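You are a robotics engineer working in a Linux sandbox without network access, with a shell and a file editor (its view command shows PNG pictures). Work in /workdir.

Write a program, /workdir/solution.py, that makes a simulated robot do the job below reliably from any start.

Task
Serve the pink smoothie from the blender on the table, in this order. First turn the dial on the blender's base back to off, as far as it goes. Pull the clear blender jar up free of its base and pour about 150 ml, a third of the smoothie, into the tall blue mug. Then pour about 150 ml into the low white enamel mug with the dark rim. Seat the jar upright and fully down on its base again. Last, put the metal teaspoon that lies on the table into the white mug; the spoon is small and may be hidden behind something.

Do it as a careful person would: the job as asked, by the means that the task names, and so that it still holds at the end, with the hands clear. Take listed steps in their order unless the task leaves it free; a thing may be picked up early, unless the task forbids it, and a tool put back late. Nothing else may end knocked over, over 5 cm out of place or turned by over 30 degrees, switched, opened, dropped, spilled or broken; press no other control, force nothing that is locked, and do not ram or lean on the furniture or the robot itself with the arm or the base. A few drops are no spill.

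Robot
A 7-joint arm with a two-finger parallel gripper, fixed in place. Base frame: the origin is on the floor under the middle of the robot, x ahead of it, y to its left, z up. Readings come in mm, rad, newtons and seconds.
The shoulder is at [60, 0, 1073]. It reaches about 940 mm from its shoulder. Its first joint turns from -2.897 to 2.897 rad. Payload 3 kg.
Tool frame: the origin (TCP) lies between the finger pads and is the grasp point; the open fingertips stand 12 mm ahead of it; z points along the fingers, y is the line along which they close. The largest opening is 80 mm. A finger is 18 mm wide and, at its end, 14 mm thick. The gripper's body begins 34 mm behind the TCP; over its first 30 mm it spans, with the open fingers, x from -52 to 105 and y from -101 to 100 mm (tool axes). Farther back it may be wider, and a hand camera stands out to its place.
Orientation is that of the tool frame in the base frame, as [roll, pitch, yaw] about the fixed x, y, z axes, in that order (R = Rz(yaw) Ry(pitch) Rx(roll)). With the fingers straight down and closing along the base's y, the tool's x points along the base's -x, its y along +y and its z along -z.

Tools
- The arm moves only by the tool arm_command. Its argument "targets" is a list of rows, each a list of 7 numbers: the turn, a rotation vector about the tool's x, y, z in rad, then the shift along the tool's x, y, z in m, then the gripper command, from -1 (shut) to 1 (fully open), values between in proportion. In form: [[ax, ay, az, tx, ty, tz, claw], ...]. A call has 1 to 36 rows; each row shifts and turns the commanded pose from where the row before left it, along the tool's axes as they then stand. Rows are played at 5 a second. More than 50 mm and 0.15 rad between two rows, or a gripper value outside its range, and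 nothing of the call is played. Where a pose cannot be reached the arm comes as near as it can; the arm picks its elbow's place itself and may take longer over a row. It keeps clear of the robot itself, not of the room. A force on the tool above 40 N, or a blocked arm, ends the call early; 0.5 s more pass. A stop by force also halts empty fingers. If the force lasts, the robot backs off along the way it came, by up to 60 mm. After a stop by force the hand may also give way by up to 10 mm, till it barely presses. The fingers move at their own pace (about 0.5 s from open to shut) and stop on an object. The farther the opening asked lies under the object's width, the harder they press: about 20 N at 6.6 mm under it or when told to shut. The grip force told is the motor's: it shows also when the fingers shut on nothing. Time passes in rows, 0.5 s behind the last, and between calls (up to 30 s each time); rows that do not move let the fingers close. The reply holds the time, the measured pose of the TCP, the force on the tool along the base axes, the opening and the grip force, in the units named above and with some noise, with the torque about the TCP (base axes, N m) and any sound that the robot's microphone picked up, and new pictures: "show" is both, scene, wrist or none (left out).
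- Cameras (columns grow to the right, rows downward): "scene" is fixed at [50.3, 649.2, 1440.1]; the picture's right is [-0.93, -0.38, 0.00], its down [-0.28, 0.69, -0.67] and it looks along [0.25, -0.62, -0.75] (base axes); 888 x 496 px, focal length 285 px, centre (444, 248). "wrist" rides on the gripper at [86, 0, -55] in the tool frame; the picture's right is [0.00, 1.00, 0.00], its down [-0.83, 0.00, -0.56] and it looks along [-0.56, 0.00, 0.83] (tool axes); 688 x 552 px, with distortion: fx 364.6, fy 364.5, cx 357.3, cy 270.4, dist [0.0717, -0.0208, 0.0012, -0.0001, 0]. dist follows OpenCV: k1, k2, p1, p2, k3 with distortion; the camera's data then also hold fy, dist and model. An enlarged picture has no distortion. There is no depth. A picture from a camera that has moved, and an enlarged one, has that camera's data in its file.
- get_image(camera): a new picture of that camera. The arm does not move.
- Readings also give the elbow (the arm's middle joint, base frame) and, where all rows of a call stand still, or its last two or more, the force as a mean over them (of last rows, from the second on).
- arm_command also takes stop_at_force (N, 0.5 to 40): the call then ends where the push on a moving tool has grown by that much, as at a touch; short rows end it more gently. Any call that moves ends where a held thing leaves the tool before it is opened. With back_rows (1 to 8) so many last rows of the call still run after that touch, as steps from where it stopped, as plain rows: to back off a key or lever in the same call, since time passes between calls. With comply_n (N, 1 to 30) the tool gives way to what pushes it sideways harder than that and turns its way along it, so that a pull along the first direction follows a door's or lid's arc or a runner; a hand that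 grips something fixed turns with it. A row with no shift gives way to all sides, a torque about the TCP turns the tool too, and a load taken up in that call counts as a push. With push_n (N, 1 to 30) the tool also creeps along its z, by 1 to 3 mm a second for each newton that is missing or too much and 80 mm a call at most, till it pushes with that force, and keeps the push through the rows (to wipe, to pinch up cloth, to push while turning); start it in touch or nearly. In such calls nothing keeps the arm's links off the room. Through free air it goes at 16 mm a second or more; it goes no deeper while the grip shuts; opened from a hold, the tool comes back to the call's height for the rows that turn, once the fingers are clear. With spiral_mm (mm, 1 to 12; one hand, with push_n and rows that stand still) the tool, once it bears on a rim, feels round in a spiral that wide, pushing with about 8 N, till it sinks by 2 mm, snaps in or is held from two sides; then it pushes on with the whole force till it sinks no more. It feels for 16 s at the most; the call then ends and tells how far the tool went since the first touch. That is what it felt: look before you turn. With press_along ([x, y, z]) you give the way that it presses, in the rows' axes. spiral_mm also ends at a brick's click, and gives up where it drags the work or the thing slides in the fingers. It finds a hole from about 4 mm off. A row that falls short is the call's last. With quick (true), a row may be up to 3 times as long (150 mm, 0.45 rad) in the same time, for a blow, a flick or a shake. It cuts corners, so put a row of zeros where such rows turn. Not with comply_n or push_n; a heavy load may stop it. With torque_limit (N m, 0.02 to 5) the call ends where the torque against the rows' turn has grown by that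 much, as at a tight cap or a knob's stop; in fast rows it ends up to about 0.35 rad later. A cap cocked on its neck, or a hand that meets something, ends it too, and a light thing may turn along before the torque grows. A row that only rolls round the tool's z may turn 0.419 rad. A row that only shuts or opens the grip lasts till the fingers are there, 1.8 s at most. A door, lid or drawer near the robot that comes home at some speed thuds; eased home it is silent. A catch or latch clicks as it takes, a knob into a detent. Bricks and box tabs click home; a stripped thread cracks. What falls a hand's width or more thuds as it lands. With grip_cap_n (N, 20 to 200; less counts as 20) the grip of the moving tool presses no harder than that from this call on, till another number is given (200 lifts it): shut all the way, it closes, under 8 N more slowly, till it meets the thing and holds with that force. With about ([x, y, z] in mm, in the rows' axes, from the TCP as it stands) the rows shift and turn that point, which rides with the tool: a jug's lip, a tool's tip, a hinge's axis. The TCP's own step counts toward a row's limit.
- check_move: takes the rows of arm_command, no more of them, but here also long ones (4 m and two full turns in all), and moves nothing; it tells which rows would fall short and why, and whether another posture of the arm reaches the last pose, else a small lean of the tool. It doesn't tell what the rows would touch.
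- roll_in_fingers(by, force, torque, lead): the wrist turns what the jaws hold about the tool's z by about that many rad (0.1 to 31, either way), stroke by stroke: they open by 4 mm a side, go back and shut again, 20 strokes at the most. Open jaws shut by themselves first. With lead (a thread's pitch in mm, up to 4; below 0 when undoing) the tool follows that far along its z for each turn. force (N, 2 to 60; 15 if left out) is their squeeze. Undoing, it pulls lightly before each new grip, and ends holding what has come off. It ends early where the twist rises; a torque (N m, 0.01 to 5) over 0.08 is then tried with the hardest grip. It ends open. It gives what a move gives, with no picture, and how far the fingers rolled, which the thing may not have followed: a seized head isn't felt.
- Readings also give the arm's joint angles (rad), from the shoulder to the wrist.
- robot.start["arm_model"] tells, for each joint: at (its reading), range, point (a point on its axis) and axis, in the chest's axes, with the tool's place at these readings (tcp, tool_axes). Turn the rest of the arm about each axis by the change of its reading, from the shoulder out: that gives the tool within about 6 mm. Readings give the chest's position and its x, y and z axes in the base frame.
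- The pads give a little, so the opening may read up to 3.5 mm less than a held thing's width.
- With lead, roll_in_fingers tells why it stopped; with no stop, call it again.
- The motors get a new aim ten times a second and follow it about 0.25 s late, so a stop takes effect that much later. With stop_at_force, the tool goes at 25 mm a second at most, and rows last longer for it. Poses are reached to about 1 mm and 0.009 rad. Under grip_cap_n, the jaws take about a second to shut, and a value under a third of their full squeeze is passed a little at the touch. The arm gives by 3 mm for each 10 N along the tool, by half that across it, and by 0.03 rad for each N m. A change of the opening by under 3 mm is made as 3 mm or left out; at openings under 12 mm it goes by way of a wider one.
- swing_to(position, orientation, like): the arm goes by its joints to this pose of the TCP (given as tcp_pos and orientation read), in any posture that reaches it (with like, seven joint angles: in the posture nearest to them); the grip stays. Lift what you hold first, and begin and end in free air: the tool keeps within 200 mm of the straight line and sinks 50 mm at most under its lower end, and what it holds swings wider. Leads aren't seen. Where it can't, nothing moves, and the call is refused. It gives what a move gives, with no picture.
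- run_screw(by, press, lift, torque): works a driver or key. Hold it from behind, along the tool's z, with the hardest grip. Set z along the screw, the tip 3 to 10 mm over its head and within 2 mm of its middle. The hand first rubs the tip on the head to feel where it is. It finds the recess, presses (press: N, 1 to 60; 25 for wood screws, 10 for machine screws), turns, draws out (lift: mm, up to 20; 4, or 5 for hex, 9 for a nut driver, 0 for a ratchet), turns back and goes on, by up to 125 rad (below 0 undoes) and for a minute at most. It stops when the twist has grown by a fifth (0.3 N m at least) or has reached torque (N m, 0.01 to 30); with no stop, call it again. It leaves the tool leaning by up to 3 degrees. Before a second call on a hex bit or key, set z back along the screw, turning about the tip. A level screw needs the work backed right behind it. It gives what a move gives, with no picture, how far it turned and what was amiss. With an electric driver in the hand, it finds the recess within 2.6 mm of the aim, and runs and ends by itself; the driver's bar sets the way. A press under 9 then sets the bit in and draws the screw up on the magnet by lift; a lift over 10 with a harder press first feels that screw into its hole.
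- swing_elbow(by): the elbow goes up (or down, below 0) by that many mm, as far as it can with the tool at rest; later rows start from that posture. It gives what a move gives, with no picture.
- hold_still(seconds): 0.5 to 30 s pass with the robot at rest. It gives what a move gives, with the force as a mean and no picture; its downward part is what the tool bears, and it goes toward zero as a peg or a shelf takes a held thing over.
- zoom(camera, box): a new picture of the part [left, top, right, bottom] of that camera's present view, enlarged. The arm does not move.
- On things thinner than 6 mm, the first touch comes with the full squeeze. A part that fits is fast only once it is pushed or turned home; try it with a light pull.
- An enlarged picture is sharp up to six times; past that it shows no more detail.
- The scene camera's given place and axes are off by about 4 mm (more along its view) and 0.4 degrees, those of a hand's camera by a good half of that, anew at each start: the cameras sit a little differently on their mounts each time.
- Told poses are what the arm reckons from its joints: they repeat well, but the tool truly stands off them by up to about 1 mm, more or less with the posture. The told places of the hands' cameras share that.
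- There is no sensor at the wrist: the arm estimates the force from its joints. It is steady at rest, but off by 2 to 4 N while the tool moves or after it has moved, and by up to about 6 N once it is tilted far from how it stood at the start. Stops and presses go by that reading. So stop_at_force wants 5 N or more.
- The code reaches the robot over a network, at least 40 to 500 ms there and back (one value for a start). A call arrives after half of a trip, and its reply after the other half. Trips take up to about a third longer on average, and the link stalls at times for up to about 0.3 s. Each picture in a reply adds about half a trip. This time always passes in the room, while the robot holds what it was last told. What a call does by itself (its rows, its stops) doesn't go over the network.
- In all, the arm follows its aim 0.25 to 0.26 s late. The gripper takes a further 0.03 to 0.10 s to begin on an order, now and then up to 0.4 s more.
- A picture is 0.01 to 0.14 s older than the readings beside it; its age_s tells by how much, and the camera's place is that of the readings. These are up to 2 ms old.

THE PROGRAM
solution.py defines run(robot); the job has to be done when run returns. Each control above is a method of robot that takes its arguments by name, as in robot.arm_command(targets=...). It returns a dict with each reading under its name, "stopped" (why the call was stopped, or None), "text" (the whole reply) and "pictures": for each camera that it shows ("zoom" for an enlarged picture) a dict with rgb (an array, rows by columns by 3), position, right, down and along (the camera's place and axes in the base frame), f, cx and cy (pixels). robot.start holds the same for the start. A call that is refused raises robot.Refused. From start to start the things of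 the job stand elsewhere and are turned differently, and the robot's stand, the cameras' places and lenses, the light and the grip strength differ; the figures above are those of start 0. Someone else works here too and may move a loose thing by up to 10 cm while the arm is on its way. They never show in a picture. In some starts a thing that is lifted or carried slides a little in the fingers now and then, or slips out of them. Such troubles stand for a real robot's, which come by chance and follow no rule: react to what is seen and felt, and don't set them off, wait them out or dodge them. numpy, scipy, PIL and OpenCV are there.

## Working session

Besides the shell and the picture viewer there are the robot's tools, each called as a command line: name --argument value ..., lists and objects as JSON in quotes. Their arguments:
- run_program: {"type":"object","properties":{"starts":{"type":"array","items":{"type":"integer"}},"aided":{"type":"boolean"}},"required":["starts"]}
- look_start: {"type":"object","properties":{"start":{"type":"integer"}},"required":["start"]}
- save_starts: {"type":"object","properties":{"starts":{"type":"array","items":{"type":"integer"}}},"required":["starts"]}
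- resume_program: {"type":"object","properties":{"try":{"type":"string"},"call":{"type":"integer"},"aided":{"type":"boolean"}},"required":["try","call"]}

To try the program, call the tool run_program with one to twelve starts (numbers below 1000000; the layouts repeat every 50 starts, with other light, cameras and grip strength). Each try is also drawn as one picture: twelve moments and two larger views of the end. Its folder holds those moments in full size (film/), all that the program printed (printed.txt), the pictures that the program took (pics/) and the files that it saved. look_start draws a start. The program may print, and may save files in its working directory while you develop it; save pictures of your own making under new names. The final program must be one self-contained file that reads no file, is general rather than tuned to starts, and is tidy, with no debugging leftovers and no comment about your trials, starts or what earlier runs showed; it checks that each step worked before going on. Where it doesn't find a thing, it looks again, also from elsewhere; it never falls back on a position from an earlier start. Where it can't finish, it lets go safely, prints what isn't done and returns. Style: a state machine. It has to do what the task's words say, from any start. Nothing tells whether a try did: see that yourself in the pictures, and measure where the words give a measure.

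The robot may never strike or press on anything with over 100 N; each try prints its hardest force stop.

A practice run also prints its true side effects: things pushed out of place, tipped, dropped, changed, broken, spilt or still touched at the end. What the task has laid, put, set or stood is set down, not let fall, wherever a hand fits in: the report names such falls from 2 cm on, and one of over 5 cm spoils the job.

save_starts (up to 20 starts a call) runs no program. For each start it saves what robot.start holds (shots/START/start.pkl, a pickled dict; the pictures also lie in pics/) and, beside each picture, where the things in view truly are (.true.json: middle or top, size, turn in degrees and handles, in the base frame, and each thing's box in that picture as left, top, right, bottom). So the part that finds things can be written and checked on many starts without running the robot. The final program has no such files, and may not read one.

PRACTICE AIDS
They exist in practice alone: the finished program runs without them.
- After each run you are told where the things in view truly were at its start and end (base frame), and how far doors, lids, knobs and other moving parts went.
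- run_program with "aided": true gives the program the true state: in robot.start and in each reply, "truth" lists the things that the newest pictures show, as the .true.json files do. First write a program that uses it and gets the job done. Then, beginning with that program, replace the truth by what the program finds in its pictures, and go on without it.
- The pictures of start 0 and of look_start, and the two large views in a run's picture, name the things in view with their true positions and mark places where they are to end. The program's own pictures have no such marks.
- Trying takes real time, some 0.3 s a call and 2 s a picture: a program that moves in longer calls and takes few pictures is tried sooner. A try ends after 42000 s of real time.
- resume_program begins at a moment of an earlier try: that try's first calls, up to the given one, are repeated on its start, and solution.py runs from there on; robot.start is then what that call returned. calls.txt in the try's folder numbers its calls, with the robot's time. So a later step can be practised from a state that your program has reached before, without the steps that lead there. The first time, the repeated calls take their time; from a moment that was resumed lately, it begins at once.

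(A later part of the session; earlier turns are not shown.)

```bash
cd /workdir; cat src/p30_arm.py src/p35_jar.py
```

```text
class Room:
    """What the arm keeps clear of: known things as upright cylinders, unknown ones as a bank round the job."""

    MAST = np.array([(-165, 165, 45, 0, 1500), (-125, 157, 85, 1480, 1650), (60, 0, 85, 0, 1120)], float)
    WAYS = circle(48)[:, :2]

    def __init__(self):
        self.things = {}
        self.ground = {'robot': (0, 0, 330)}
        self.clutter = None  # a function that tells how deep places lie in unknown things that were seen

    def put(self, name, *cylinders):
        """Each cylinder is (place, radius, height over the table of its foot, and of its top)."""
        self.things[name] = [(*at[:2], radius, TABLE + foot, TABLE + top) for at, radius, foot, top in cylinders]

    def clear_ground(self, name, at, radius):
        self.ground[name] = (*at[:2], radius)

    @contextmanager
    def without(self, name):
        parts = self.things.pop(name, [])
        try:
            yield
        finally:
            self.things[name] = parts

    def beyond(self, points):
        """How far places lie outside the ground that the things of the job and the robot span."""
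        discs = np.array(list(self.ground.values()), float)
        edge = (discs[:, :2] @ self.WAYS.T + discs[:, 2:]).max(0)
        return (points[..., :2] @ self.WAYS.T - edge).max(-1)

    def to_things(self, points, ignore=()):
        cylinders = [c for name, parts in self.things.items() if name not in ignore for c in parts]
        gaps = to_cylinders(points, cylinders) if cylinders else np.full(points.shape[:-1], np.inf)
        return np.minimum(gaps, to_bank(points, self.clutter(points))) if self.clutter else gaps

    def gaps(self, points, ignore=()):
        height = points[..., 2] - TABLE
        bank = np.maximum(to_bank(points, self.beyond(points)), height - (300 if self.things else 365))
        flat = 0 if 'flat things' in ignore else 28
        return np.minimum(np.minimum(height - flat, bank), self.to_things(points, ignore))

    def in_sight(self, eye, targets, ignore=(), margin=0):
        return np.all([self.to_things(targets + share * (eye - targets), ignore) > margin
                       for share in np.linspace(0.01, 0.8, 30)], 0)


def to_bank(points, depth):
    """The distance to things of unknown height, for places that lie so far past their edge."""
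    return np.maximum(-depth, (points[..., 2] - TABLE - 110 - depth) / 1.4)


def to_cylinders(points, cylinders):
    cylinders = np.asarray(cylinders)
    side = apart(points[..., None, :], cylinders) - cylinders[:, 2]
    over = np.maximum(points[..., None, 2] - cylinders[:, 4], cylinders[:, 3] - points[..., None, 2])
    return (np.hypot(np.maximum(side, 0), np.maximum(over, 0)) + np.minimum(np.maximum(side, over), 0)).min(-1)


NO_LOAD = np.zeros((0, 4))
FELL_SHORT = 'the arm fell short'


class Arm:
    """Moves, grips and looks."""

    def __init__(self, robot, room):
        self.robot, self.room = robot, room
        self.state = robot.start
        self.kin = Kinematics(robot.start)
        self.rng = np.random.default_rng(1)
        self.opening = float(np.clip(self.width, 0, 80))
        self.first_view = Picture(robot.start['pictures']['wrist'])
        self.mount_errors = [mount_error(self.first_view, self.width)]
        self.load = NO_LOAD  # spheres round what the hand holds, in the tool's frame

    @property
    def pose(self):
        return np.array(self.state['tcp_pos'], float), Rot.from_euler('xyz', self.state['orientation']).as_matrix()

    @property
    def joints(self):
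        return np.array(self.state['joint angles'], float)

    @property
    def width(self):
        return self.state['grip_width']

    def call(self, tool, **arguments):
        reply = getattr(self.robot, tool)(**arguments)
        if 'tcp_pos' in reply:
            self.state = reply
        return reply

    def play(self, rows, **options):
        """Plays rows of (turn, shift in mm); tells why they were stopped, if they were."""
        rows = [[*map(float, spin), *map(float, shift / 1000), self.opening / 40 - 1] for spin, shift in rows]
        return self.call('arm_command', targets=rows, **options)['stopped']

    def follow(self, poses, speed=150.0, spin=35.0, rest=0, **options):
        """Takes the tool through poses at no more than speed (mm/s) and spin (degrees/s); tells what stopped it."""
        steps = [self.pose]
        for goal in poses:
            steps += between(steps[-1], goal, speed / 5, spin / 5)
        steps += steps[-1:] * rest
        for first in range(0, len(steps) - 1, 36):
            leg = steps[first:first + 37]
            stopped = self.play([offset(a, b) for a, b in zip(leg, leg[1:])], **options)
            if stopped:
                return stopped
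            if (np.linalg.norm(offset(self.pose, leg[-1]), axis=1) > (0.12, 15)).any():
                return FELL_SHORT
        return None

    def move(self, poses, **options):
        """Follows poses that should be free."""
        stopped = self.follow(poses, **options)
        if stopped:
            raise Trouble(stopped)

    def touch(self, pose, force=7):
        """Creeps to a pose, or till the tool meets something; tells how far short of it the tool stays."""
        self.follow([pose], speed=8, stop_at_force=force)
        return np.linalg.norm(self.pose[0] - pose[0])

    @contextmanager
    def way_back(self, *poses):
        """Backs out through these poses if there is trouble."""
        try:
            yield
        except Trouble:
            self.follow(poses, speed=60, spin=20)
            raise

    def grip(self, opening, rows=2, **options):
        self.opening = float(opening)
        self.play([np.zeros((2, 3))] * rows, **options)
        return self.width

    @contextmanager
    def loaded(self, load):
        """Plans as if the hand held another load."""
        real, self.load = self.load, load
        try:
            yield
        finally:
            self.load = real

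    def clearance(self, postures, ignore=()):
        """The least gap between the arm and the room; only the hand and its load may come near what is ignored."""
        balls, radii, hand = self.kin.spheres(postures), self.kin.radii, self.kin.hand
        at, facing = self.kin.tool_pose(postures)
        load = at[:, None] + self.load[:, :3] @ facing.transpose(0, 2, 1)
        return np.hstack([self.room.gaps(balls[:, ~hand]) - radii[~hand],
                          self.room.gaps(balls[:, hand], ignore) - radii[hand],
                          self.room.gaps(load, (*ignore, 'flat things')) - self.load[:, 3],
                          to_cylinders(balls[:, 6:], Room.MAST) - radii[6:] - 10,
                          to_cylinders(balls[:, :6], Room.MAST[:2]) - radii[:6] - 10]).min(1)

    def rehearse(self, postures, paths, which, ignore=()):
        """Follows paths in thought, one from each posture; tells the room left on each, and its postures."""
        at, facing = (np.array([[pose[part] for pose in path] for path in paths])[which] for part in (0, 1))
        margin, postures, traces = np.full(len(which), np.inf), postures.copy(), []
        for last, step in zip([0, *range(at.shape[1])], range(at.shape[1])):
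            shift = at[:, step] - at[:, last]
            spin = Rot.from_matrix(facing[:, step] @ facing[:, last].swapaxes(1, 2)).as_rotvec()
            count = int(np.linalg.norm(shift, axis=1).max() / 45) + 1
            for share in np.arange(1, count + 1) / count:
                live = np.flatnonzero(margin > -20)
                if len(live):
                    goal = at[live, last] + shift[live] * share, Rot.from_rotvec(spin[live] * share).as_matrix()
                    postures[live], reached = self.kin.solve(postures[live], goal[0], goal[1] @ facing[live, last], 10)
                    room = np.minimum(self.clearance(postures[live], ignore), self.kin.slack(postures[live]) * 130)
                    margin[live] = np.minimum(margin[live], np.where(reached, room, -100))
            traces.append(postures.copy())
        return margin, np.stack(traces, 1)

    def options(self, paths, ignore=(), tries=8):
        """Ways to follow some paths: the number of the path, the room left on it and the postures along it."""
        which = np.repeat(np.arange(len(paths)), tries)
        seeds = self.kin.seeds(len(which), self.rng)
        seeds[::tries] = self.joints
        first, _ = self.kin.solve(seeds, *(np.array([path[0][part] for path in paths])[which] for part in (0, 1)))
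        return which, *self.rehearse(first, paths, which, ignore)

    def way_is_free(self, a, b, need):
        line = np.linspace(a, b, int(np.abs(a - b).max() / 0.05) + 2)
        return self.clearance(line).min() >= need and self.kin.tool_pose(line)[1][:, 2, 2].max() < 0.45

    def ways(self, goal):
        """Free ways through the joints' space to a posture, the shorter ones first."""
        here = self.joints
        need = min(35, self.clearance(np.array([here, goal])).min() - 3)
        if self.way_is_free(here, goal, need):
            yield [goal]
        scatter = self.rng.normal(size=(600, 7)) * np.linspace(0.1, 1.0, 600)[:, None]
        vias = np.clip((here + goal) / 2 + scatter, self.kin.low + 0.2, self.kin.high - 0.2)
        for via in vias[(self.clearance(vias) > 50) & (self.kin.slack(vias) > 0.1)][:120]:
            if self.way_is_free(here, via, need) and self.way_is_free(via, goal, need):
                yield [via, goal]

    def swing(self, posture):
        at, facing = self.kin.tool_pose(posture[None])
        with warnings.catch_warnings():
            warnings.simplefilter('ignore')
            angles = Rot.from_matrix(facing[0]).as_euler('xyz')
        try:
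            reply = self.call('swing_to', position=at[0].tolist(), orientation=angles.tolist(), like=posture.tolist())
        except self.robot.Refused:
            return False
        if reply['stopped']:
            raise Trouble(reply['stopped'])
        return True

    def travel(self, goal):
        """Goes to a posture by the joints; tells whether there was a way."""
        for attempt in range(4):
            way = next(self.ways(goal), None)
            if way is None:
                return False
            stops = []
            for a, b in zip([self.joints] + way, way):
                stops += list(np.linspace(a, b, int(np.abs(a - b).max() * (attempt + 1) / 1.5) + 2)[1:])
            if all(self.swing(stop) for stop in stops):
                return True
        return False

    def take(self, which, margin, traces, costs=0.0, need=8):
        """Goes to the start of the handiest of some options, and tells the number of its path; None if none has room."""
        cost = costs + 0.7 * np.linalg.norm(traces[:, 0] - self.joints, axis=1) + 60 / np.clip(margin, 1, 60)
        for k in [k for k in np.argsort(cost) if margin[k] > need][:6]:
            if self.travel(traces[k, 0]):
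                return which[k]
        return None

    def go_to_start(self, paths, costs=0.0, ignore=(), need=8, tries=8):
        """Goes to the first pose of the handiest of some paths, and tells its number; None if none has room."""
        if not paths:
            return None
        which, margin, traces = self.options(paths, ignore, tries)
        return self.take(which, margin, traces, np.broadcast_to(costs, len(paths))[which], need)

    def aim(self, target, eyes, costs=0.0):
        """Points the hand camera at a target from one of some places; tells whether it could."""
        rolls = circle(8)
        paths = []
        for eye, top in product(eyes, rolls):
            facing = frame(target - eye, top + UP * 0.01) @ turn(Y, 21)
            paths.append([(eye - facing @ CAMERA_AT, facing)])
        costs = np.repeat(np.broadcast_to(costs, len(eyes)), len(rolls))
        return self.go_to_start(paths, costs, need=25) is not None

    def picture(self, camera='wrist'):
        data = self.call('get_image', camera=camera)['pictures'][camera]
        if camera != 'wrist':
            return Picture(data, on_hand=False)
        if len(self.mount_errors) < 5 and self.width > 75:
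            self.mount_errors.append(mount_error(Picture(data), self.width))
        return Picture(data, mount_error=np.median(self.mount_errors, 0))

    def close_up(self, target, reach):
        """An enlarged picture from the hand of what lies within reach of a target."""
        at, facing = self.pose
        view, target = self.first_view, self.first_view.tool[0] + self.first_view.tool[1] @ ((target - at) @ facing)
        half = np.minimum(max(reach * view.scale(target), 46) * view.size / view.size[1], view.size / 2)
        middle = np.clip(view.pixels(target), half, view.size - half)
        reply = self.call('zoom', camera='wrist', box=[int(v) for v in (*(middle - half), *(middle + half))])
        return Picture(reply['pictures']['zoom'], mount_error=np.median(self.mount_errors, 0))


# ---------------------------------------------------------------- the jar
# Its frame: the origin under the middle of its foot, z up along its axis, x away from its handle.

SEAT = 135.0  # of the jar's foot over the table
JAR_HEIGHT = 223.0
BAR, BAR_RADIUS = -103.7, 7.5  # the handle's upright bar
LIP = np.array([73.0, 0.0, JAR_HEIGHT])


def wall(height):
    return np.interp(height, (0, 55, 105, 165, 195, 223), (49.5, 60, 63, 66, 67, 74))


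def bore(height):
    return wall(height) - 3


def jar_axes(way, tilt):
    return turn(UP, way) @ turn(Y, tilt)


def jar_marks():
    """Points on the strokes of the jar's scale."""
    strokes = [((-72, z), (-63, z)) for z in (68, 105.5, 143, 180.5)]
    strokes += [((-52.3, 174.5), (-52.3, 186.5)), ((-53.3, 186), (-58.3, 178)), ((-58, 177.5), (-50, 177.5))]
    way, z = np.vstack([np.linspace(a, b, 6) for a, b in strokes]).T
    return heading(way) * (wall(z)[:, None] + 0.6) + UP * z[:, None]


def jar_outline(eye):
    """Points on the jar's outline as seen from places in its frame, and the outline's direction at each."""
    count = len(eye)
    ring = circle(48)
    rim = np.broadcast_to([ring * 72.7 + UP * JAR_HEIGHT, np.cross(UP, ring)], (count, 2, 48, 3))
    parts = [(rim[:, 0], rim[:, 1])]
    z = np.linspace(70, 195, 14)
    slope = (wall(z + 8) - wall(z - 8)) / 16
    graze = np.degrees(np.arccos(np.clip((wall(z) + slope * (eye[:, 2:] - z)) / apart(eye, UP)[:, None], -1, 1)))
    across = unit(np.cross(UP, eye - X * BAR))[:, None]
    for side in (1, -1):
        out = heading(bearing(eye)[:, None] + side * graze)
        parts.append((out * wall(z)[:, None] + UP * z[:, None], out * slope[:, None] + UP))
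        bar = X * BAR + UP * np.linspace(90, 178, 12)[:, None] + across * side * BAR_RADIUS
        parts.append((bar, np.broadcast_to(UP, bar.shape)))
    bend = np.array([-96.3, 0, 191.9])
    above = unit(np.cross(eye - bend, across[:, 0]))[:, None]
    cos, sin, _ = heading(np.linspace(25, 155, 10)).T[..., None]
    parts.append((bend + (across * cos + above * sin) * BAR_RADIUS, above * cos - across * sin))
    return (np.concatenate(part, 1) for part in zip(*parts))


class JarSight:
    """Tells how well poses of the clear jar agree with the edges and dark strokes in a picture."""

    def __init__(self, picture, near):
        self.picture = picture
        self.grain = grain = max(0.7, 0.35 * picture.scale(near))
        colour = np.log(picture.blurred(grain) + 25)
        dx, dy = (cv2.Sobel(colour, -1, *order) * grain / 8 for order in ((1, 0), (0, 1)))
        xx, yy, xy = (cv2.GaussianBlur(m.sum(-1), (0, 0), grain) for m in (dx * dx, dy * dy, dx * dy))
        norm = (xx + yy + cv2.GaussianBlur(xx + yy, (0, 0), 3 * grain)) / 2 + 1e-4
        light = colour.mean(-1)
        dark = ramp(cv2.morphologyEx(light, cv2.MORPH_BLACKHAT, disc(4 * grain)), 0.03, 0.3)
        self.field = np.dstack([(yy - xx) / norm, -2 * xy / norm, dark - cv2.blur(dark, (25, 25))]).astype(np.float32)

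    def agreement(self, feet, axes, blur):
        picture = self.picture
        field = cv2.GaussianBlur(self.field, (0, 0), blur * self.grain) if blur else self.field
        points, along = (p @ axes.transpose(0, 2, 1) for p in
                         jar_outline(np.einsum('ni,nij->nj', picture.eye - feet, axes)))
        points, marks = feet[:, None] + points, feet[:, None] + jar_marks() @ axes.transpose(0, 2, 1)
        pixels = picture.pixels(points)
        dx, dy = np.moveaxis(unit(picture.pixels(points + along) - pixels + 1e-9), -1, 0)
        values = read(field, pixels)
        edges = (values[..., 0] * (dx * dx - dy * dy) + values[..., 1] * 2 * dx * dy) * picture.shows(points)
        strokes = picture.sample(marks, field)[..., 2] * picture.shows(marks)
        return (edges.sum(1) + 1.5 * strokes.sum(1)) / 100


def fit_jar(sights, poses_of, guess, spread, rng):
    """The values near a guess whose pose agrees best with the sights, and how well it does."""
    def rate(values, blur=0):
        poses = poses_of(values)
        agreement = np.mean([sight.agreement(*poses, blur) for sight in sights], 0)
        return agreement - 0.004 * (((values - guess) / spread) ** 2).sum(1)

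    guess, spread = np.array(guess, float), np.array(spread, float)
    values = guess + rng.normal(size=(4000, len(guess))) * spread * rng.uniform(0.1, 1.3, (4000, 1))
    for blur, scatter in ((4, 0.2), (2.5, 0.12), (1.5, 0.07), (0, 0.03), (0, 0.01)):
        best = values[np.argsort(-rate(values, blur))[:40]]
        mixes = best[rng.integers(40, size=(3, 800))]
        values = np.vstack([best, mixes[0] + 0.3 * (mixes[1] - mixes[2]) * (rng.random((800, 1)) < 0.6)
                            + rng.normal(size=mixes[0].shape) * spread * scatter])
    scores = rate(values)
    return values[scores.argmax()], scores.max()


def propped_lean(height, depth):
    """The lean at which the handle's lower corner rests on the hand's body, for a pinch at this height and depth."""
    return 53.5 - 1.25 * (height - 125.3) + 0.011 * (height - 125.3) ** 2 + 0.85 * (depth + 0.7)


def jar_in_hand(values):
    """The jar's poses in the tool's frame.

    The values: the pinch's height on the jar, the bar's way out of the pads' middle, the tool's lean past the propped
    one, the jar's twist about the bar, its pry between the pads and its shift across them.
    """
    height, depth, lean, twist, pry, shift = np.moveaxis(np.asarray(values, float), -1, 0)
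    lean = lean + propped_lean(height, depth)
    bar_axes = turn(UP, pry) @ turn(Y, -lean) @ frame(X, UP)
    axes = bar_axes @ turn(UP, twist)
    pinch = UP * 3 + bar_axes[..., 0] * depth[..., None] + Y * shift[..., None]
    return pinch - axes[..., 0] * BAR - axes[..., 2] * height[..., None], axes


def rocked(seat, way, tilt):
    """The jar's pose when it is tipped forward on the edge of its foot, which keeps inside the collar."""
    axes = jar_axes(way, tilt)
    inward = np.maximum(0.25 * tilt, 25 * np.tan(np.radians(tilt + 11)) - 8.5)
    return seat + heading(way) * (48 - np.asarray(inward)[..., None]) - axes[..., 0] * 48, axes


def jar_on_base(seat, values):
    """The jar's poses on the base, for its way, its tilt forward and sideways, and its foot's shift in x and y."""
    way, tilt, sideways, x, y = np.moveaxis(np.asarray(values, float), -1, 0)
    axes = jar_axes(way, tilt) @ turn(X, sideways)
    return seat + np.stack([x, y, wall(0) * np.hypot(axes[..., 2, 0], axes[..., 2, 1])], -1), axes


def sight_on_base(pictures, seat, guess, spread, rng):
    def poses(values):  # the last value lets the jar seem too high or too low, as the camera may sit askew
        return jar_on_base(seat + UP * values[:, -1:], values[:, :-1])

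    sights = [JarSight(picture, seat + UP * 140) for picture in pictures]
    values, quality = fit_jar(sights, poses, (*guess, -0.6), (*spread, 1.0), rng)
    return values[:-1], quality


def sight_in_hand(picture, guess, spread, rng):
    at, facing = picture.tool

    def poses(values):
        feet, axes = jar_in_hand(values)
        return at + feet @ facing.T, facing @ axes

    return fit_jar([JarSight(picture, at + facing @ [80, 0, 100])], poses, guess, spread, rng)
```

```bash
cd /workdir; cat src/p40_find.py src/p50_paths.py
```

```text
# ---------------------------------------------------------------- finding things

@dataclass(eq=False)
class Mug:
    name: str
    height: float
    radius: float
    bore: float
    floor: float
    handle_width: float
    at: np.ndarray = None
    handle: float = None
    home: np.ndarray = None  # where it belongs, while it is set aside
    lift: float = 0.0  # how high it is carried there
    served: float = 0.0  # ml
    stained: bool = False

    @property
    def top(self):
        return self.at + UP * self.height


def peaks(places, scores, least, spacing=50, count=3):
    """The best places that lie apart from each other, with their scores."""
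    found, scores = [], scores.copy()
    while len(found) < count and len(scores) and scores.max() > least:
        k = scores.argmax()
        found.append((places[k], scores[k]))
        scores[apart(places, places[k]) < spacing] = -np.inf
    return found


def tint(rgb):
    return (rgb[..., 0] - rgb[..., 1]) / (rgb[..., 0] + 10)


def pinkness(rgb):
    red, green, blue = np.moveaxis(rgb, -1, 0)
    depth, hue = tint(rgb), (blue - green) / np.maximum(red - green, 5)
    return ramp(depth, 0.06, 0.22) * ramp(depth, 0.65, 0.55) * ramp(hue, -0.3, -0.1) * ramp(red, 40, 70)


def spot_smoothie(picture):
    """Rough places of the blender, by the pink in its jar."""
    places = grid(UP * (TABLE + 185), 1000, 6)
    pink = picture.sample(places, pinkness(picture.blurred(1))) * picture.shows(places, past_fingers=False)
    score = 1.4 * cv2.blur(pink, (13, 13)) - 1.4 * cv2.blur(pink, (45, 45))
    score[apart(places, UP) < 250] = 0
    return [(at - UP * 185, s) for at, s in peaks(places.reshape(-1, 3), score.ravel(), 0.4, 120)]


def fit_smoothie(pictures, near, reach=30):
    """The axis of the upright jar and the level in it, from the smoothie's outline; also the fit's quality."""
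    maps = [pinkness(p.blurred(0.7 * p.scale(near + UP * 190))) for p in pictures]

    def score(guess, gap=0.8):
        level = guess[..., 2:]
        axis = guess * [1, 1, 0] + UP * (TABLE + SEAT)
        total = 0
        for picture, pink in zip(pictures, maps):
            away = bearing(near - picture.eye)
            ways = heading(away + np.r_[np.linspace(-75, 75, 15), [-100, 100] * 3])
            height = np.concatenate([level.repeat(15, -1), level * np.repeat([0.9, 0.8, 0.7], 2)], -1)[..., None]
            inner, outer = (picture.sample(axis[..., None, :] + UP * height + ways * (bore(height) + s), pink)
                            for s in (-gap, gap))
            total = total + np.sqrt(np.maximum(inner - outer, 0)).mean(-1)
        return total / len(pictures)

    guesses = np.array([grid(near * [1, 1, 0] + UP * level, reach, 2.5) for level in np.arange(20, 100, 2.5)])
    guesses = guesses.reshape(-1, 3)
    best, quality = refine(score, guesses[score(guesses, 2.5).argmax()], [1.5] * 3)
    return np.r_[best[:2], TABLE], best[2], quality


def rim_score(picture, mug, near, gap, by_colour):
    """A function that tells how much places look like the middle of this mug's rim."""
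    colour = np.log(picture.blurred(0.4 * gap * picture.scale(near)) + 12)
    light, blue = colour.mean(-1), colour[..., 2] - colour[..., 0]
    layers = np.dstack([light, blue - np.median(blue[light > np.percentile(light, 60)])])
    ways = circle(40)

    def step(contrast):
        return np.maximum(contrast, 0) / (np.abs(contrast) + 0.08)

    def score(centres):
        def ring(radius):
            return np.moveaxis(picture.sample(centres[..., None, :] + ways * radius, layers), -1, 0)

        if mug.name == 'white':
            inner, rim, outer = ring(41.2 - gap), ring(42.5), ring(43.8 + gap)
            votes = step(inner[0] - rim[0]) * (0.6 + 0.4 * step(outer[0] - rim[0]))
            return (votes * (0.5 + 0.5 * ramp(rim[1] - inner[1], 0, 0.08))).mean(-1)
        wall, inner, rim, outer = ring(30), ring(35.6 - gap), ring(35.6 + gap), ring(39 + gap)
        votes = 0.7 * step(rim[0] - inner[0]) + 0.3 * step(np.abs(rim - outer).sum(0))
        blue_enough = ramp(np.median(wall[1], -1), 0.02, 0.12) * ramp(rim[1].mean(-1), -0.02, 0.04)
        return votes.mean(-1) * (0.6 + 0.4 * blue_enough if by_colour else 1)

    return score


def spot_mug(picture, mug, near, reach, least=0.3, tinted=False):
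    """Places where the mug may stand, the likeliest first, with the quality of each."""
    near = near + UP * mug.height
    gap = max(0.8, 1.2 / picture.scale(near))
    places = grid(near, reach, 2.5).reshape(-1, 3)
    places = places[picture.shows(places, past_fingers=False)]
    rough, fine = (rim_score(picture, mug, near, g, not (tinted or mug.stained)) for g in (gap + 1, gap))
    scores = np.concatenate([rough(part) for part in np.array_split(places, len(places) // 8000 + 1)])
    found = [refine(lambda xy: fine(np.r_[xy, near[2]]), at[:2], [1, 1]) for at, _ in peaks(places, scores, 0.15)]
    return sorted([(np.r_[xy, TABLE], s) for xy, s in found if s > least], key=lambda f: -f[1])


def find_handle(picture, mug):
    """The way that a mug's handle points, from a view from above; None if that is unclear."""
    ways = np.arange(0, 360, 1.0)
    colour = picture.blurred(0.5 * picture.scale(mug.top))
    colour = colour / np.percentile(colour, 70, axis=(0, 1))

    def bar(radii):
        spokes, across = mug.top - UP * 15 + heading(ways)[:, None] * radii[:, None], heading(ways + 90)[:, None]
        score = 1
        for side in (1, -1):
            inner, outer, farther = (picture.sample(spokes + across * side * (mug.handle_width / 2 + s), colour)
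                                     for s in (-1.2, 1.2, 3.6))
            edge = np.abs(inner - outer).sum(-1) - 2 * np.abs(outer - farther).sum(-1)
            score = score * (np.sqrt(ramp(edge, 0.02, 0.5)) * ramp(picture.sample(spokes, colour).mean(-1), 0.3, 0.45)).mean(1)
        return score

    score = np.maximum(bar(np.linspace(49, 65, 9)) - bar(np.linspace(78, 90, 7)), 0)
    best = bearing((heading(ways) * (score[:, None] >= 0.8 * score.max())).sum(0))
    return best if score.max() > 0.05 + 1.5 * score[np.abs(wrap(ways - best)) > 20].max() else None


def fit_serving(picture, mug):
    """The ml in a mug, by the far edge of the smoothie in a slanted view; None if no such edge shows."""
    colour = picture.blurred(0.3 * picture.scale(mug.top))
    ways = heading(bearing(mug.at - picture.eye) + np.linspace(-50, 50, 25))
    levels = np.arange(mug.floor + 4, mug.height - 8, 0.25)
    within, inner, outer = (picture.sample(mug.at + UP * levels[:, None, None] + ways * (mug.bore + s), colour)
                            for s in (-3, -0.5, 0.5))
    score = np.median(np.log((inner[..., 0] + 12) / (outer[..., 0] + 12)) + 2 * np.abs(tint(inner) - tint(outer)), 1)
    score *= np.median(tint(within), 1) > 0.15
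    return np.pi * mug.bore ** 2 * (levels[score.argmax()] - mug.floor) / 1000 if score.max() > 0.08 else None


def table_behind(pictures, room, places, near, covered=()):
    """How the table looks behind a grid of places in each picture, next to the bare table round another place.

    Gives its light, its edges, its colour, and where it is in sight and not covered by some cylinders.
    """
    layers = [np.multiply.outer((1, 0, 0, 0), np.ones(places.shape[:-1]))]
    for picture in pictures:
        around = near + circle(48) * np.array([70, 100, 130])[:, None, None]
        around = around[picture.shows(around)]
        if len(around) > 40:
            light = picture.blurred(1.2).mean(-1) + 12
            light /= np.percentile(picture.sample(around, light), 65)
            edges = cv2.dilate(np.hypot(*np.gradient(light)).astype(np.float32), None)
            colour = np.log(picture.blurred(2) + 12) @ np.float32([1, -2, 1])
            colour -= np.median(picture.sample(around, colour))
            eye = picture.eye
            feet = eye + (places - eye) * (eye[2] - TABLE) / (eye[2] - places[..., 2:])
            seen = picture.shows(feet) & room.in_sight(eye, feet, margin=5)
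            if covered:
                seen &= to_cylinders(feet + UP, covered) > 6
            layers.append([*(picture.sample(feet, layer) for layer in (light, edges, colour)), seen])
    return np.array(layers, np.float32).swapaxes(0, 1)


def spot_litter(light, edges, colour, seen):
    """How little places on the table look bare: 0 if bare, 1 if not or unseen, and a little for a faint film."""
    odd = np.maximum(ramp(np.abs(np.log(light)), 0.45, 0.8), ramp(edges / light, 0.025, 0.06))
    views = seen.sum(0) + 0.01
    film = ramp(cv2.blur((colour * seen).sum(0) / views, (5, 5)), 0.006, 0.014)
    return np.maximum(((odd * seen).sum(0) + 0.01) / views, 0.075 * film)


def spot_clutter(light, edges, _, seen):
    """Which places over the table lie in an unknown thing, even a clear one: wide patches of edges from every side."""
    busy = ramp(edges, 0.018, 0.04) * (light > 0.45) * seen
    busy = np.array([cv2.morphologyEx(layer, cv2.MORPH_CLOSE, disc(5)) for layer in busy])
    patches = cv2.morphologyEx(np.uint8((busy * seen).sum(0) > 0.45 * seen.sum(0)), cv2.MORPH_OPEN, disc(4))
    _, labels, sizes, _ = cv2.connectedComponentsWithStats(patches)
    return patches * (sizes[labels, cv2.CC_STAT_AREA] > 300)


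def dial_pose(blender, way, out=0.0):
    """The middle of the ridge on the dial; x is to the right as seen from the front, and z out of its face."""
    axes = turn(UP, way) @ frame(turn(Y, -5.2) @ X, Y)
    return blender + heading(way) * (102 + np.asarray(out)[..., None]) + UP * 62.1, axes


def redness(rgb):
    red, green, blue = np.moveaxis(rgb, -1, 0)
    return ramp((red - np.maximum(green, blue)) / (red + 40), 0.05, 0.45).astype(np.float32)


def spot_knob(pictures, blender):
    """Ways that the dial may face, the likeliest first: it is dark from every side and has a red mark in front."""
    ways = np.arange(0, 360, 2.0)
    at, axes = dial_pose(blender, ways)
    knob = np.vstack([circle(12) * radius - UP * 13 for radius in (5, 13)])
    face = np.vstack([circle(36) * radius for radius in (8, 11, 14)])
    knob, face = (at[:, None] + points @ axes.transpose(0, 2, 1) for points in (knob, face))
    dark, views, red = np.zeros(len(ways)), np.full(len(ways), 0.5), np.zeros(len(ways))
    for picture in pictures:
        colour = picture.blurred(0.4 * picture.scale(blender))
        askew = np.where(picture.shows(at), np.abs(wrap(ways - bearing(picture.eye - blender))), 180)
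        darkness = ramp(picture.sample(knob, colour).mean(-1), 90, 50).mean(1)
        dark, views = dark + darkness * (askew < 105), views + (askew < 105)
        red = np.maximum(red, picture.sample(face, redness(colour)).max(1) * (askew < 75))
    return [bearing(way) for way, _ in peaks(heading(ways), dark / views * (0.5 + red), 0.15, 0.4)]


def fit_dial(picture, blender, way):
    """The way that the dial faces, how far it stands out, its turn from off, by its red mark; also the fit's quality."""
    red = redness(picture.blurred(0.4 * picture.scale(dial_pose(blender, way)[0])))
    stroke = np.linspace(Y * 6, Y * 16, 6)
    around = np.vstack([stroke + X * 2.5, stroke - X * 2.5, [Y * 3, Y * 19] * 3])

    def score(guess):
        at, axes = dial_pose(blender, guess[..., 0], guess[..., 1])
        axes = np.swapaxes(axes @ turn(UP, -guess[..., 2]), -1, -2)
        on, off = (picture.sample(at[..., None, :] + points @ axes, red).mean(-1) for points in (stroke, around))
        return on - off - 0.001 * guess[..., 1] ** 2

    guesses = np.array(list(product(way + np.arange(-24, 24, 0.5), range(-4, 5, 2), range(-10, 91, 5))))
    best, quality = refine(score, guesses[score(guesses).argmax()], [0.4, 1, 3])
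    return *best, quality


def spot_jar_handle(pictures, blender):
    """The way that the standing jar faces, which is away from its handle."""
    ways, feet = np.arange(0, 360, 1.5), grid(blender + UP * SEAT, 6, 2).reshape(-1, 3)
    poses = np.repeat(feet, len(ways), 0), turn(UP, np.tile(ways, len(feet)))
    scores = [JarSight(picture, blender + UP * 280).agreement(*poses, 1.0) for picture in pictures]
    return ways[np.reshape(scores, (len(pictures), len(feet), -1)).max(1).sum(0).argmax()]


SPOON_BOWL = 46.5  # from the spoon's middle to that of its bowl


def spoon_outline(grow=0.0):
    """Points round the spoon's handle and round its bowl; x runs from the middle toward the bowl."""
    x = np.linspace(-65, 18, 12)
    side = np.column_stack([x, np.interp(x, (-65, -45, 18), (4.5, 4.3, 2.0)) + grow, 0 * x])
    handle = np.vstack([side, side * [1, -1, 1], [(-69.5 - grow, 0, 0)] * 2])
    return handle, X * SPOON_BOWL + heading(np.linspace(-150, 150, 21)) * [23 + grow, 14.3 + grow, 0]


def spot_spoon(picture, near, reach, least=0.2):
    """Places where the spoon may lie, each with the way its bowl points and a quality."""
    places = grid(near + UP * 8, reach, 1.5)
    view = picture.sample(places, picture.blurred(0.5 * picture.scale(near)))
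    table = cv2.medianBlur(view.astype(np.uint8), 35).astype(np.float32)
    odd = np.log(view + 12) - np.log(table + 12)
    odd = ramp(np.abs(odd).max(-1) + 1.5 * np.abs(odd[..., 0] - odd[..., 2]), 0.08, 0.3).astype(np.float32)
    odd = np.where(picture.shows(places) & (table.mean(-1) > 60), odd, np.float32(0.5))

    def share(points, way):
        kernel = np.zeros((113, 113), np.float32)
        column, row = np.round((points @ turn(UP, way).T)[:, :2] / 1.5).astype(int).T + 56
        np.add.at(kernel, (row, column), 1 / len(points))
        return cv2.filter2D(odd, -1, kernel, borderType=cv2.BORDER_REPLICATE)

    ways = np.arange(0, 360, 4.0)
    (handle, bowl), (by_handle, by_bowl) = spoon_outline(-2), spoon_outline(7)
    bowl = np.vstack([bowl, spoon_outline(-7)[1]])
    scores = np.array([np.maximum(share(handle, w) - share(by_handle, w), 0)
                       * np.maximum(share(bowl, w) - share(by_bowl, w), 0) for w in ways]) ** 0.5
    guesses = np.dstack([places[..., :2], ways[scores.argmax(0)]]).reshape(-1, 3)
    return [(np.r_[g[:2], TABLE], g[2], s) for g, s in peaks(guesses, scores.max(0).ravel(), least, 70)]


def fit_spoon(picture, at, way):
    """The spoon's place and way, by its outline in a close view; also the fit's quality."""
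    colour = np.log(picture.blurred(0.4 * picture.scale(at)) + 12)
    rings = [np.vstack(spoon_outline(grow)) + UP * (TABLE + 8) for grow in (-1.0, 1.0, 3.0)]

    def score(guess):
        middle, axes = (guess * [1, 1, 0])[..., None, :], turn(UP, -guess[..., 2])
        inner, outer, farther = (picture.sample(middle + ring @ axes, colour) for ring in rings)
        return ramp(np.abs(inner - outer).max(-1) - np.abs(outer - farther).max(-1), -0.1, 0.25).mean(-1)

    shifts = np.array(list(product(np.arange(-16, 17, 2), np.arange(-7, 7.1), [0]))) @ turn(UP, -way)
    guesses = np.vstack([shifts + [*at[:2], way + spin] for spin in np.arange(-7, 7.1)])
    best, quality = refine(score, guesses[score(guesses).argmax()], [0.7] * 3)
    return np.r_[best[:2], TABLE], best[2], quality


def glimpse_mug(picture, mug):
    """The share of the white mug's dark blue rim, or of the smoothie in it, that shows where it should."""
    colour = picture.blurred(1)
    red, _, blue = picture.sample(mug.top - UP * 2 + circle(60) * (mug.radius - 1), colour).T
    surface = picture.sample(mug.at + UP * 36 + circle(20) * np.array([12, 22, 32])[:, None, None], colour)
    return max((blue > 1.3 * red + 6).mean(), (tint(surface) > 0.2).mean())


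def metal_in_smoothie(picture, mug):
    """The mm² of the smoothie's surface in a mug that a thin, pale thing covers."""
    places = grid(mug.at + UP * 40, 45, 1)
    pink = tint(picture.sample(places, picture.blurred(1))).astype(np.float32)
    around = cv2.morphologyEx(pink, cv2.MORPH_CLOSE, disc(7))
    return ((around > 0.2) & (pink < 0.55 * around) & (apart(places, mug.at) < 28)).sum()
# ---------------------------------------------------------------- paths for the work

def backed(pose, by):
    """A pose drawn back along the fingers."""
    return pose[0] - pose[1][:, 2] * by, pose[1]


def moved(pose, by):
    return pose[0] + by, pose[1]


def dial_push(dial, angle, slope, gap=0.0):
    """The pose of the shut fingers against the tail of the dial's ridge, when the dial stands at an angle."""
    at, (_, up, out) = dial[0], dial[1].T
    above = turn(out, 22) @ up
    sink = np.radians(slope)
    facing = frame(-out * np.cos(sink) - above * np.sin(sink), out)
    touch = at - turn(out, -angle) @ up * 12 + turn(out, 90 - angle) @ up * (5 + gap)
    corner = touch + 7 * (above / np.tan(sink) - out)
    return corner - np.cross(above, out) * 14 + facing @ [9, 0, -10], facing


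def dial_path(dial, angle, slope):
    """Poses far from the dial, near it, and then along the arc till past its stop."""
    near = dial_push(dial, angle, slope, 8)
    far = moved(near, dial[1][:, 2] * 45 + UP * 110)
    return [far, moved(near, dial[1][:, 2] * 25 + UP * 20), near] + [
        dial_push(dial, a, slope) for a in np.linspace(angle, -12, 5)]


def mug_path(mug, goal, way, side, lift):
    """Poses that pinch a mug's rim on one side, set the mug down at a goal and leave it."""
    pinch = mug.top + heading(way) * (mug.radius - 2) - UP * 5, frame(-UP, heading(way + 90 * side))
    there = moved(pinch, goal - mug.at)
    return [moved(pinch, UP * 70), pinch, moved(pinch, UP * lift), moved(there, UP * lift), there, moved(there, UP * 70)]


DEPTH = -3.0  # of the handle's bar out of the pads' middle; so it has further to slide before it is lost
PINCH = np.array([BAR - DEPTH, 0, 125.0])  # where the jar is held, in its frame
LIFT_TILT = 21.5  # tipped this far, the jar props its handle's lower corner on the hand
CARRY_HEIGHT = 200.0  # of the jar's lowest point over the table
JAR_SKIN = np.vstack([np.c_[circle(8) * 38 + UP * 12, [14] * 8], [(0, 0, 58, 60), (0, 0, 105, 64), (0, 0, 150, 67)],
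                      np.c_[circle(10) * 56 + UP * 190, [13] * 10], np.c_[circle(16) * 68 + UP * 217, [7] * 16]])


def pinching(jar, pinch, way, lean):
    """The tool's pose with its pads at a place on the jar, its fingers along a way and raised by a lean."""
    facing = turn(UP, way) @ turn(Y, -lean) @ frame(X, UP)
    return backed((jar[0] + jar[1] @ pinch, facing), 3)


def rocking_path(seat, way, pinch, tilts, leans):
    """The tool's poses while the jar rocks on its seat from one tilt to another and the tool's lean changes too."""
    return [pinching(rocked(seat, way, tilt), pinch, way, lean)
            for tilt, lean in zip(np.linspace(*tilts, 5), np.linspace(*leans, 5))]


def lift_path(seat, way, lean, tilt=0.0):
    """Poses beside the jar, before its handle, on it, while the jar tips, and with the jar lifted."""
    last = max(tilt, LIFT_TILT)
    rocking = rocking_path(seat, way, PINCH, (tilt, last), (lean, propped_lean(PINCH[2], DEPTH) - last))
    back = -heading(way)
    beside = seat + back * 207 + UP * 185, frame(-back, UP)
    return [beside, moved(rocking[0], back * 45), *rocking, moved(rocking[-1], back * 3 + UP * (CARRY_HEIGHT - SEAT))]


def lip_rise(tilt):
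    """The height of the tipped jar's lip over its lowest point."""
    return (turn(Y, tilt) @ (LIP - X * wall(0)))[2]


def carried(stance):
    """The jar's pose for a stance: its lip's x and y, its lowest point's height over the table, its way and tilt."""
    x, y, low, way, tilt = stance
    axes = jar_axes(way, tilt)
    return np.array([x, y, TABLE + low + lip_rise(tilt)]) - axes @ LIP, axes


def stance_of(jar):
    foot, axes = jar
    lip, tilt = foot + axes @ LIP, np.degrees(np.arccos(axes[2, 2]))
    return np.array([*lip[:2], lip[2] - TABLE - lip_rise(tilt), bearing(axes[:, 0]), tilt])


def stances_through(stances, count):
    """So many stances on each leg from one stance to the next; the wrist, far behind the lip, goes straight."""
    def shifted(stance, by):
        return stance + np.r_[heading(stance[3]) * by, 0, 0]

    stances = np.array(stances)
    stances[:, 3] = np.unwrap(stances[:, 3], period=360)
    wrists = [shifted(stance, -400) for stance in stances]
    return [shifted(s, 400) for a, b in zip(wrists, wrists[1:]) for s in np.linspace(a, b, count + 1)[1:]]


def holding(jar, hold):
    """The tool's pose for a pose of the jar, with the jar held so in the tool's frame."""
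    facing = jar[1] @ hold[1].T
    return jar[0] - facing @ hold[0], facing


def squared(hold):
    """The same hold, with the round jar's x across the line of the pinch, so that the pinch stays level."""
    return hold[0], frame(hold[1][:, 2], np.cross(hold[1][:, 2], Y))


def over_mug(mug, way, tilt, onset, short=12.0, aside=0.0):
    """The stance for pouring; before the flow sets in, the jar's foot stays as high as it is then."""
    lip = mug.at - heading(way) * short + heading(way + 90) * aside
    return np.array([*lip[:2], mug.height + 22 - lip_rise(max(tilt, onset)), way, tilt])


def pour_stances(mug, way, onset, last):
    """Stances high over a mug, for a look at it, ready to pour, at the onset of the flow and at its end."""
    look = over_mug(mug, way, onset - 11, onset, 25, 50) + [0, 0, 15, 0, 0]
    return [np.r_[mug.at[:2], CARRY_HEIGHT, way, 50], look,
            *(over_mug(mug, way, tilt, onset) for tilt in (onset - 5, onset, last))]


def smoothie_volume(tilt, level):
    """The ml in the tipped jar under a surface that lies so high over the middle of its foot."""
    z, x = np.meshgrid(np.arange(18.5, JAR_HEIGHT), np.arange(-74.5, 75))
    depth = level - z * np.cos(np.radians(tilt)) + x * np.sin(np.radians(tilt))
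    return (2 * np.sqrt(np.maximum(bore(z) ** 2 - x ** 2, 0)) * ramp(depth, -0.5, 0.5)).sum() / 1000


def kept_at(tilt):
    """The ml that stay in the jar at a tilt; the thick smoothie stands a little over the lip."""
    return smoothie_volume(tilt, (turn(Y, tilt) @ (LIP - X * 3))[2] + np.interp(tilt, (74.5, 79), (3.0, 2.25)))


def tilt_that_keeps(volume):
    return brentq(lambda tilt: kept_at(tilt) - np.clip(volume, 30, 800), 40, 100, xtol=0.01)


def in_tool(skin, hold):
    """Spheres round a thing, in the frame of the tool that holds it so."""
    return np.column_stack([hold[0] + skin[:, :3] @ hold[1].T, skin[:, 3]])


SPOON_SKIN = np.array([(x, 0, 8, r) for x, r in ((-64, 6), (-40, 6), (-15, 6), (10, 6), (35, 14), (56, 14))], float)


def spoon_pinch(place, lean, side):
    """The pose that pinches the spoon's handle, in the frame of the lying spoon.

    The hand leans toward the handle's end; its camera is over the bowl (side 1) or away from it (side -1).
    """
    facing = turn(Y, -lean) @ frame(-UP, X * side)
    return backed((X * place + UP * 9 * np.sin(np.radians(lean)), facing), 12)


def spoon_pick_path(at, way, grip):
    """Poses down to the handle of the lying spoon."""
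    tcp, facing = spoon_pinch(*grip)
    pose = at + turn(UP, way) @ tcp, turn(UP, way) @ facing
    return [moved(pose, UP * 150), moved(pose, UP * 30), pose]


def spoon_drag_path(spot, shift, spin, way, lean, side):
    """Poses that bring the shut fingertips down on a spot of the spoon, shift and spin it, and leave it."""
    tcp, facing = spoon_pinch(9 * np.cos(np.radians(lean)) * np.sign(lean), lean, side)
    press, there = ((at + turn(UP, w) @ tcp + UP * 0.5, turn(UP, w) @ facing)
                    for at, w in ((spot, way), (spot + shift, way + spin)))
    return [moved(press, UP * 110), moved(press, UP * 19), press, there, moved(there, UP * 110)]


def bowed_path(start, end, bow):
    """Poses from one to another on a bow, whose middle lies so far off the straight line."""
    spin, _ = offset(start, end)
    return [(start[0] + (end[0] - start[0]) * s + bow * np.sin(np.pi * s) ** 0.7,
             start[1] @ Rot.from_rotvec(spin * s).as_matrix()) for s in np.linspace(0.1, 1, 10)]


def spoon_load(grip):
    tcp, facing = spoon_pinch(*grip)
    return in_tool(SPOON_SKIN, (-tcp @ facing, facing.T))


def spoon_drop_path(mug, way, slope, grip):
    """Poses with the spoon's tip high over a mug, near its floor, just over it, and with the hand drawn back."""
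    axes = turn(UP, way) @ turn(Y, slope)
    tip = mug.at + heading(way) * 0.62 * (90 - slope) + UP * (mug.floor + 4)
    tcp, facing = spoon_pinch(*grip)
    pose = tip + axes @ (tcp - X * 70), axes @ facing
    return [moved(pose, UP * (mug.height + 30)), moved(pose, UP * 20), pose, moved(backed(pose, 30), UP * 70)]
```

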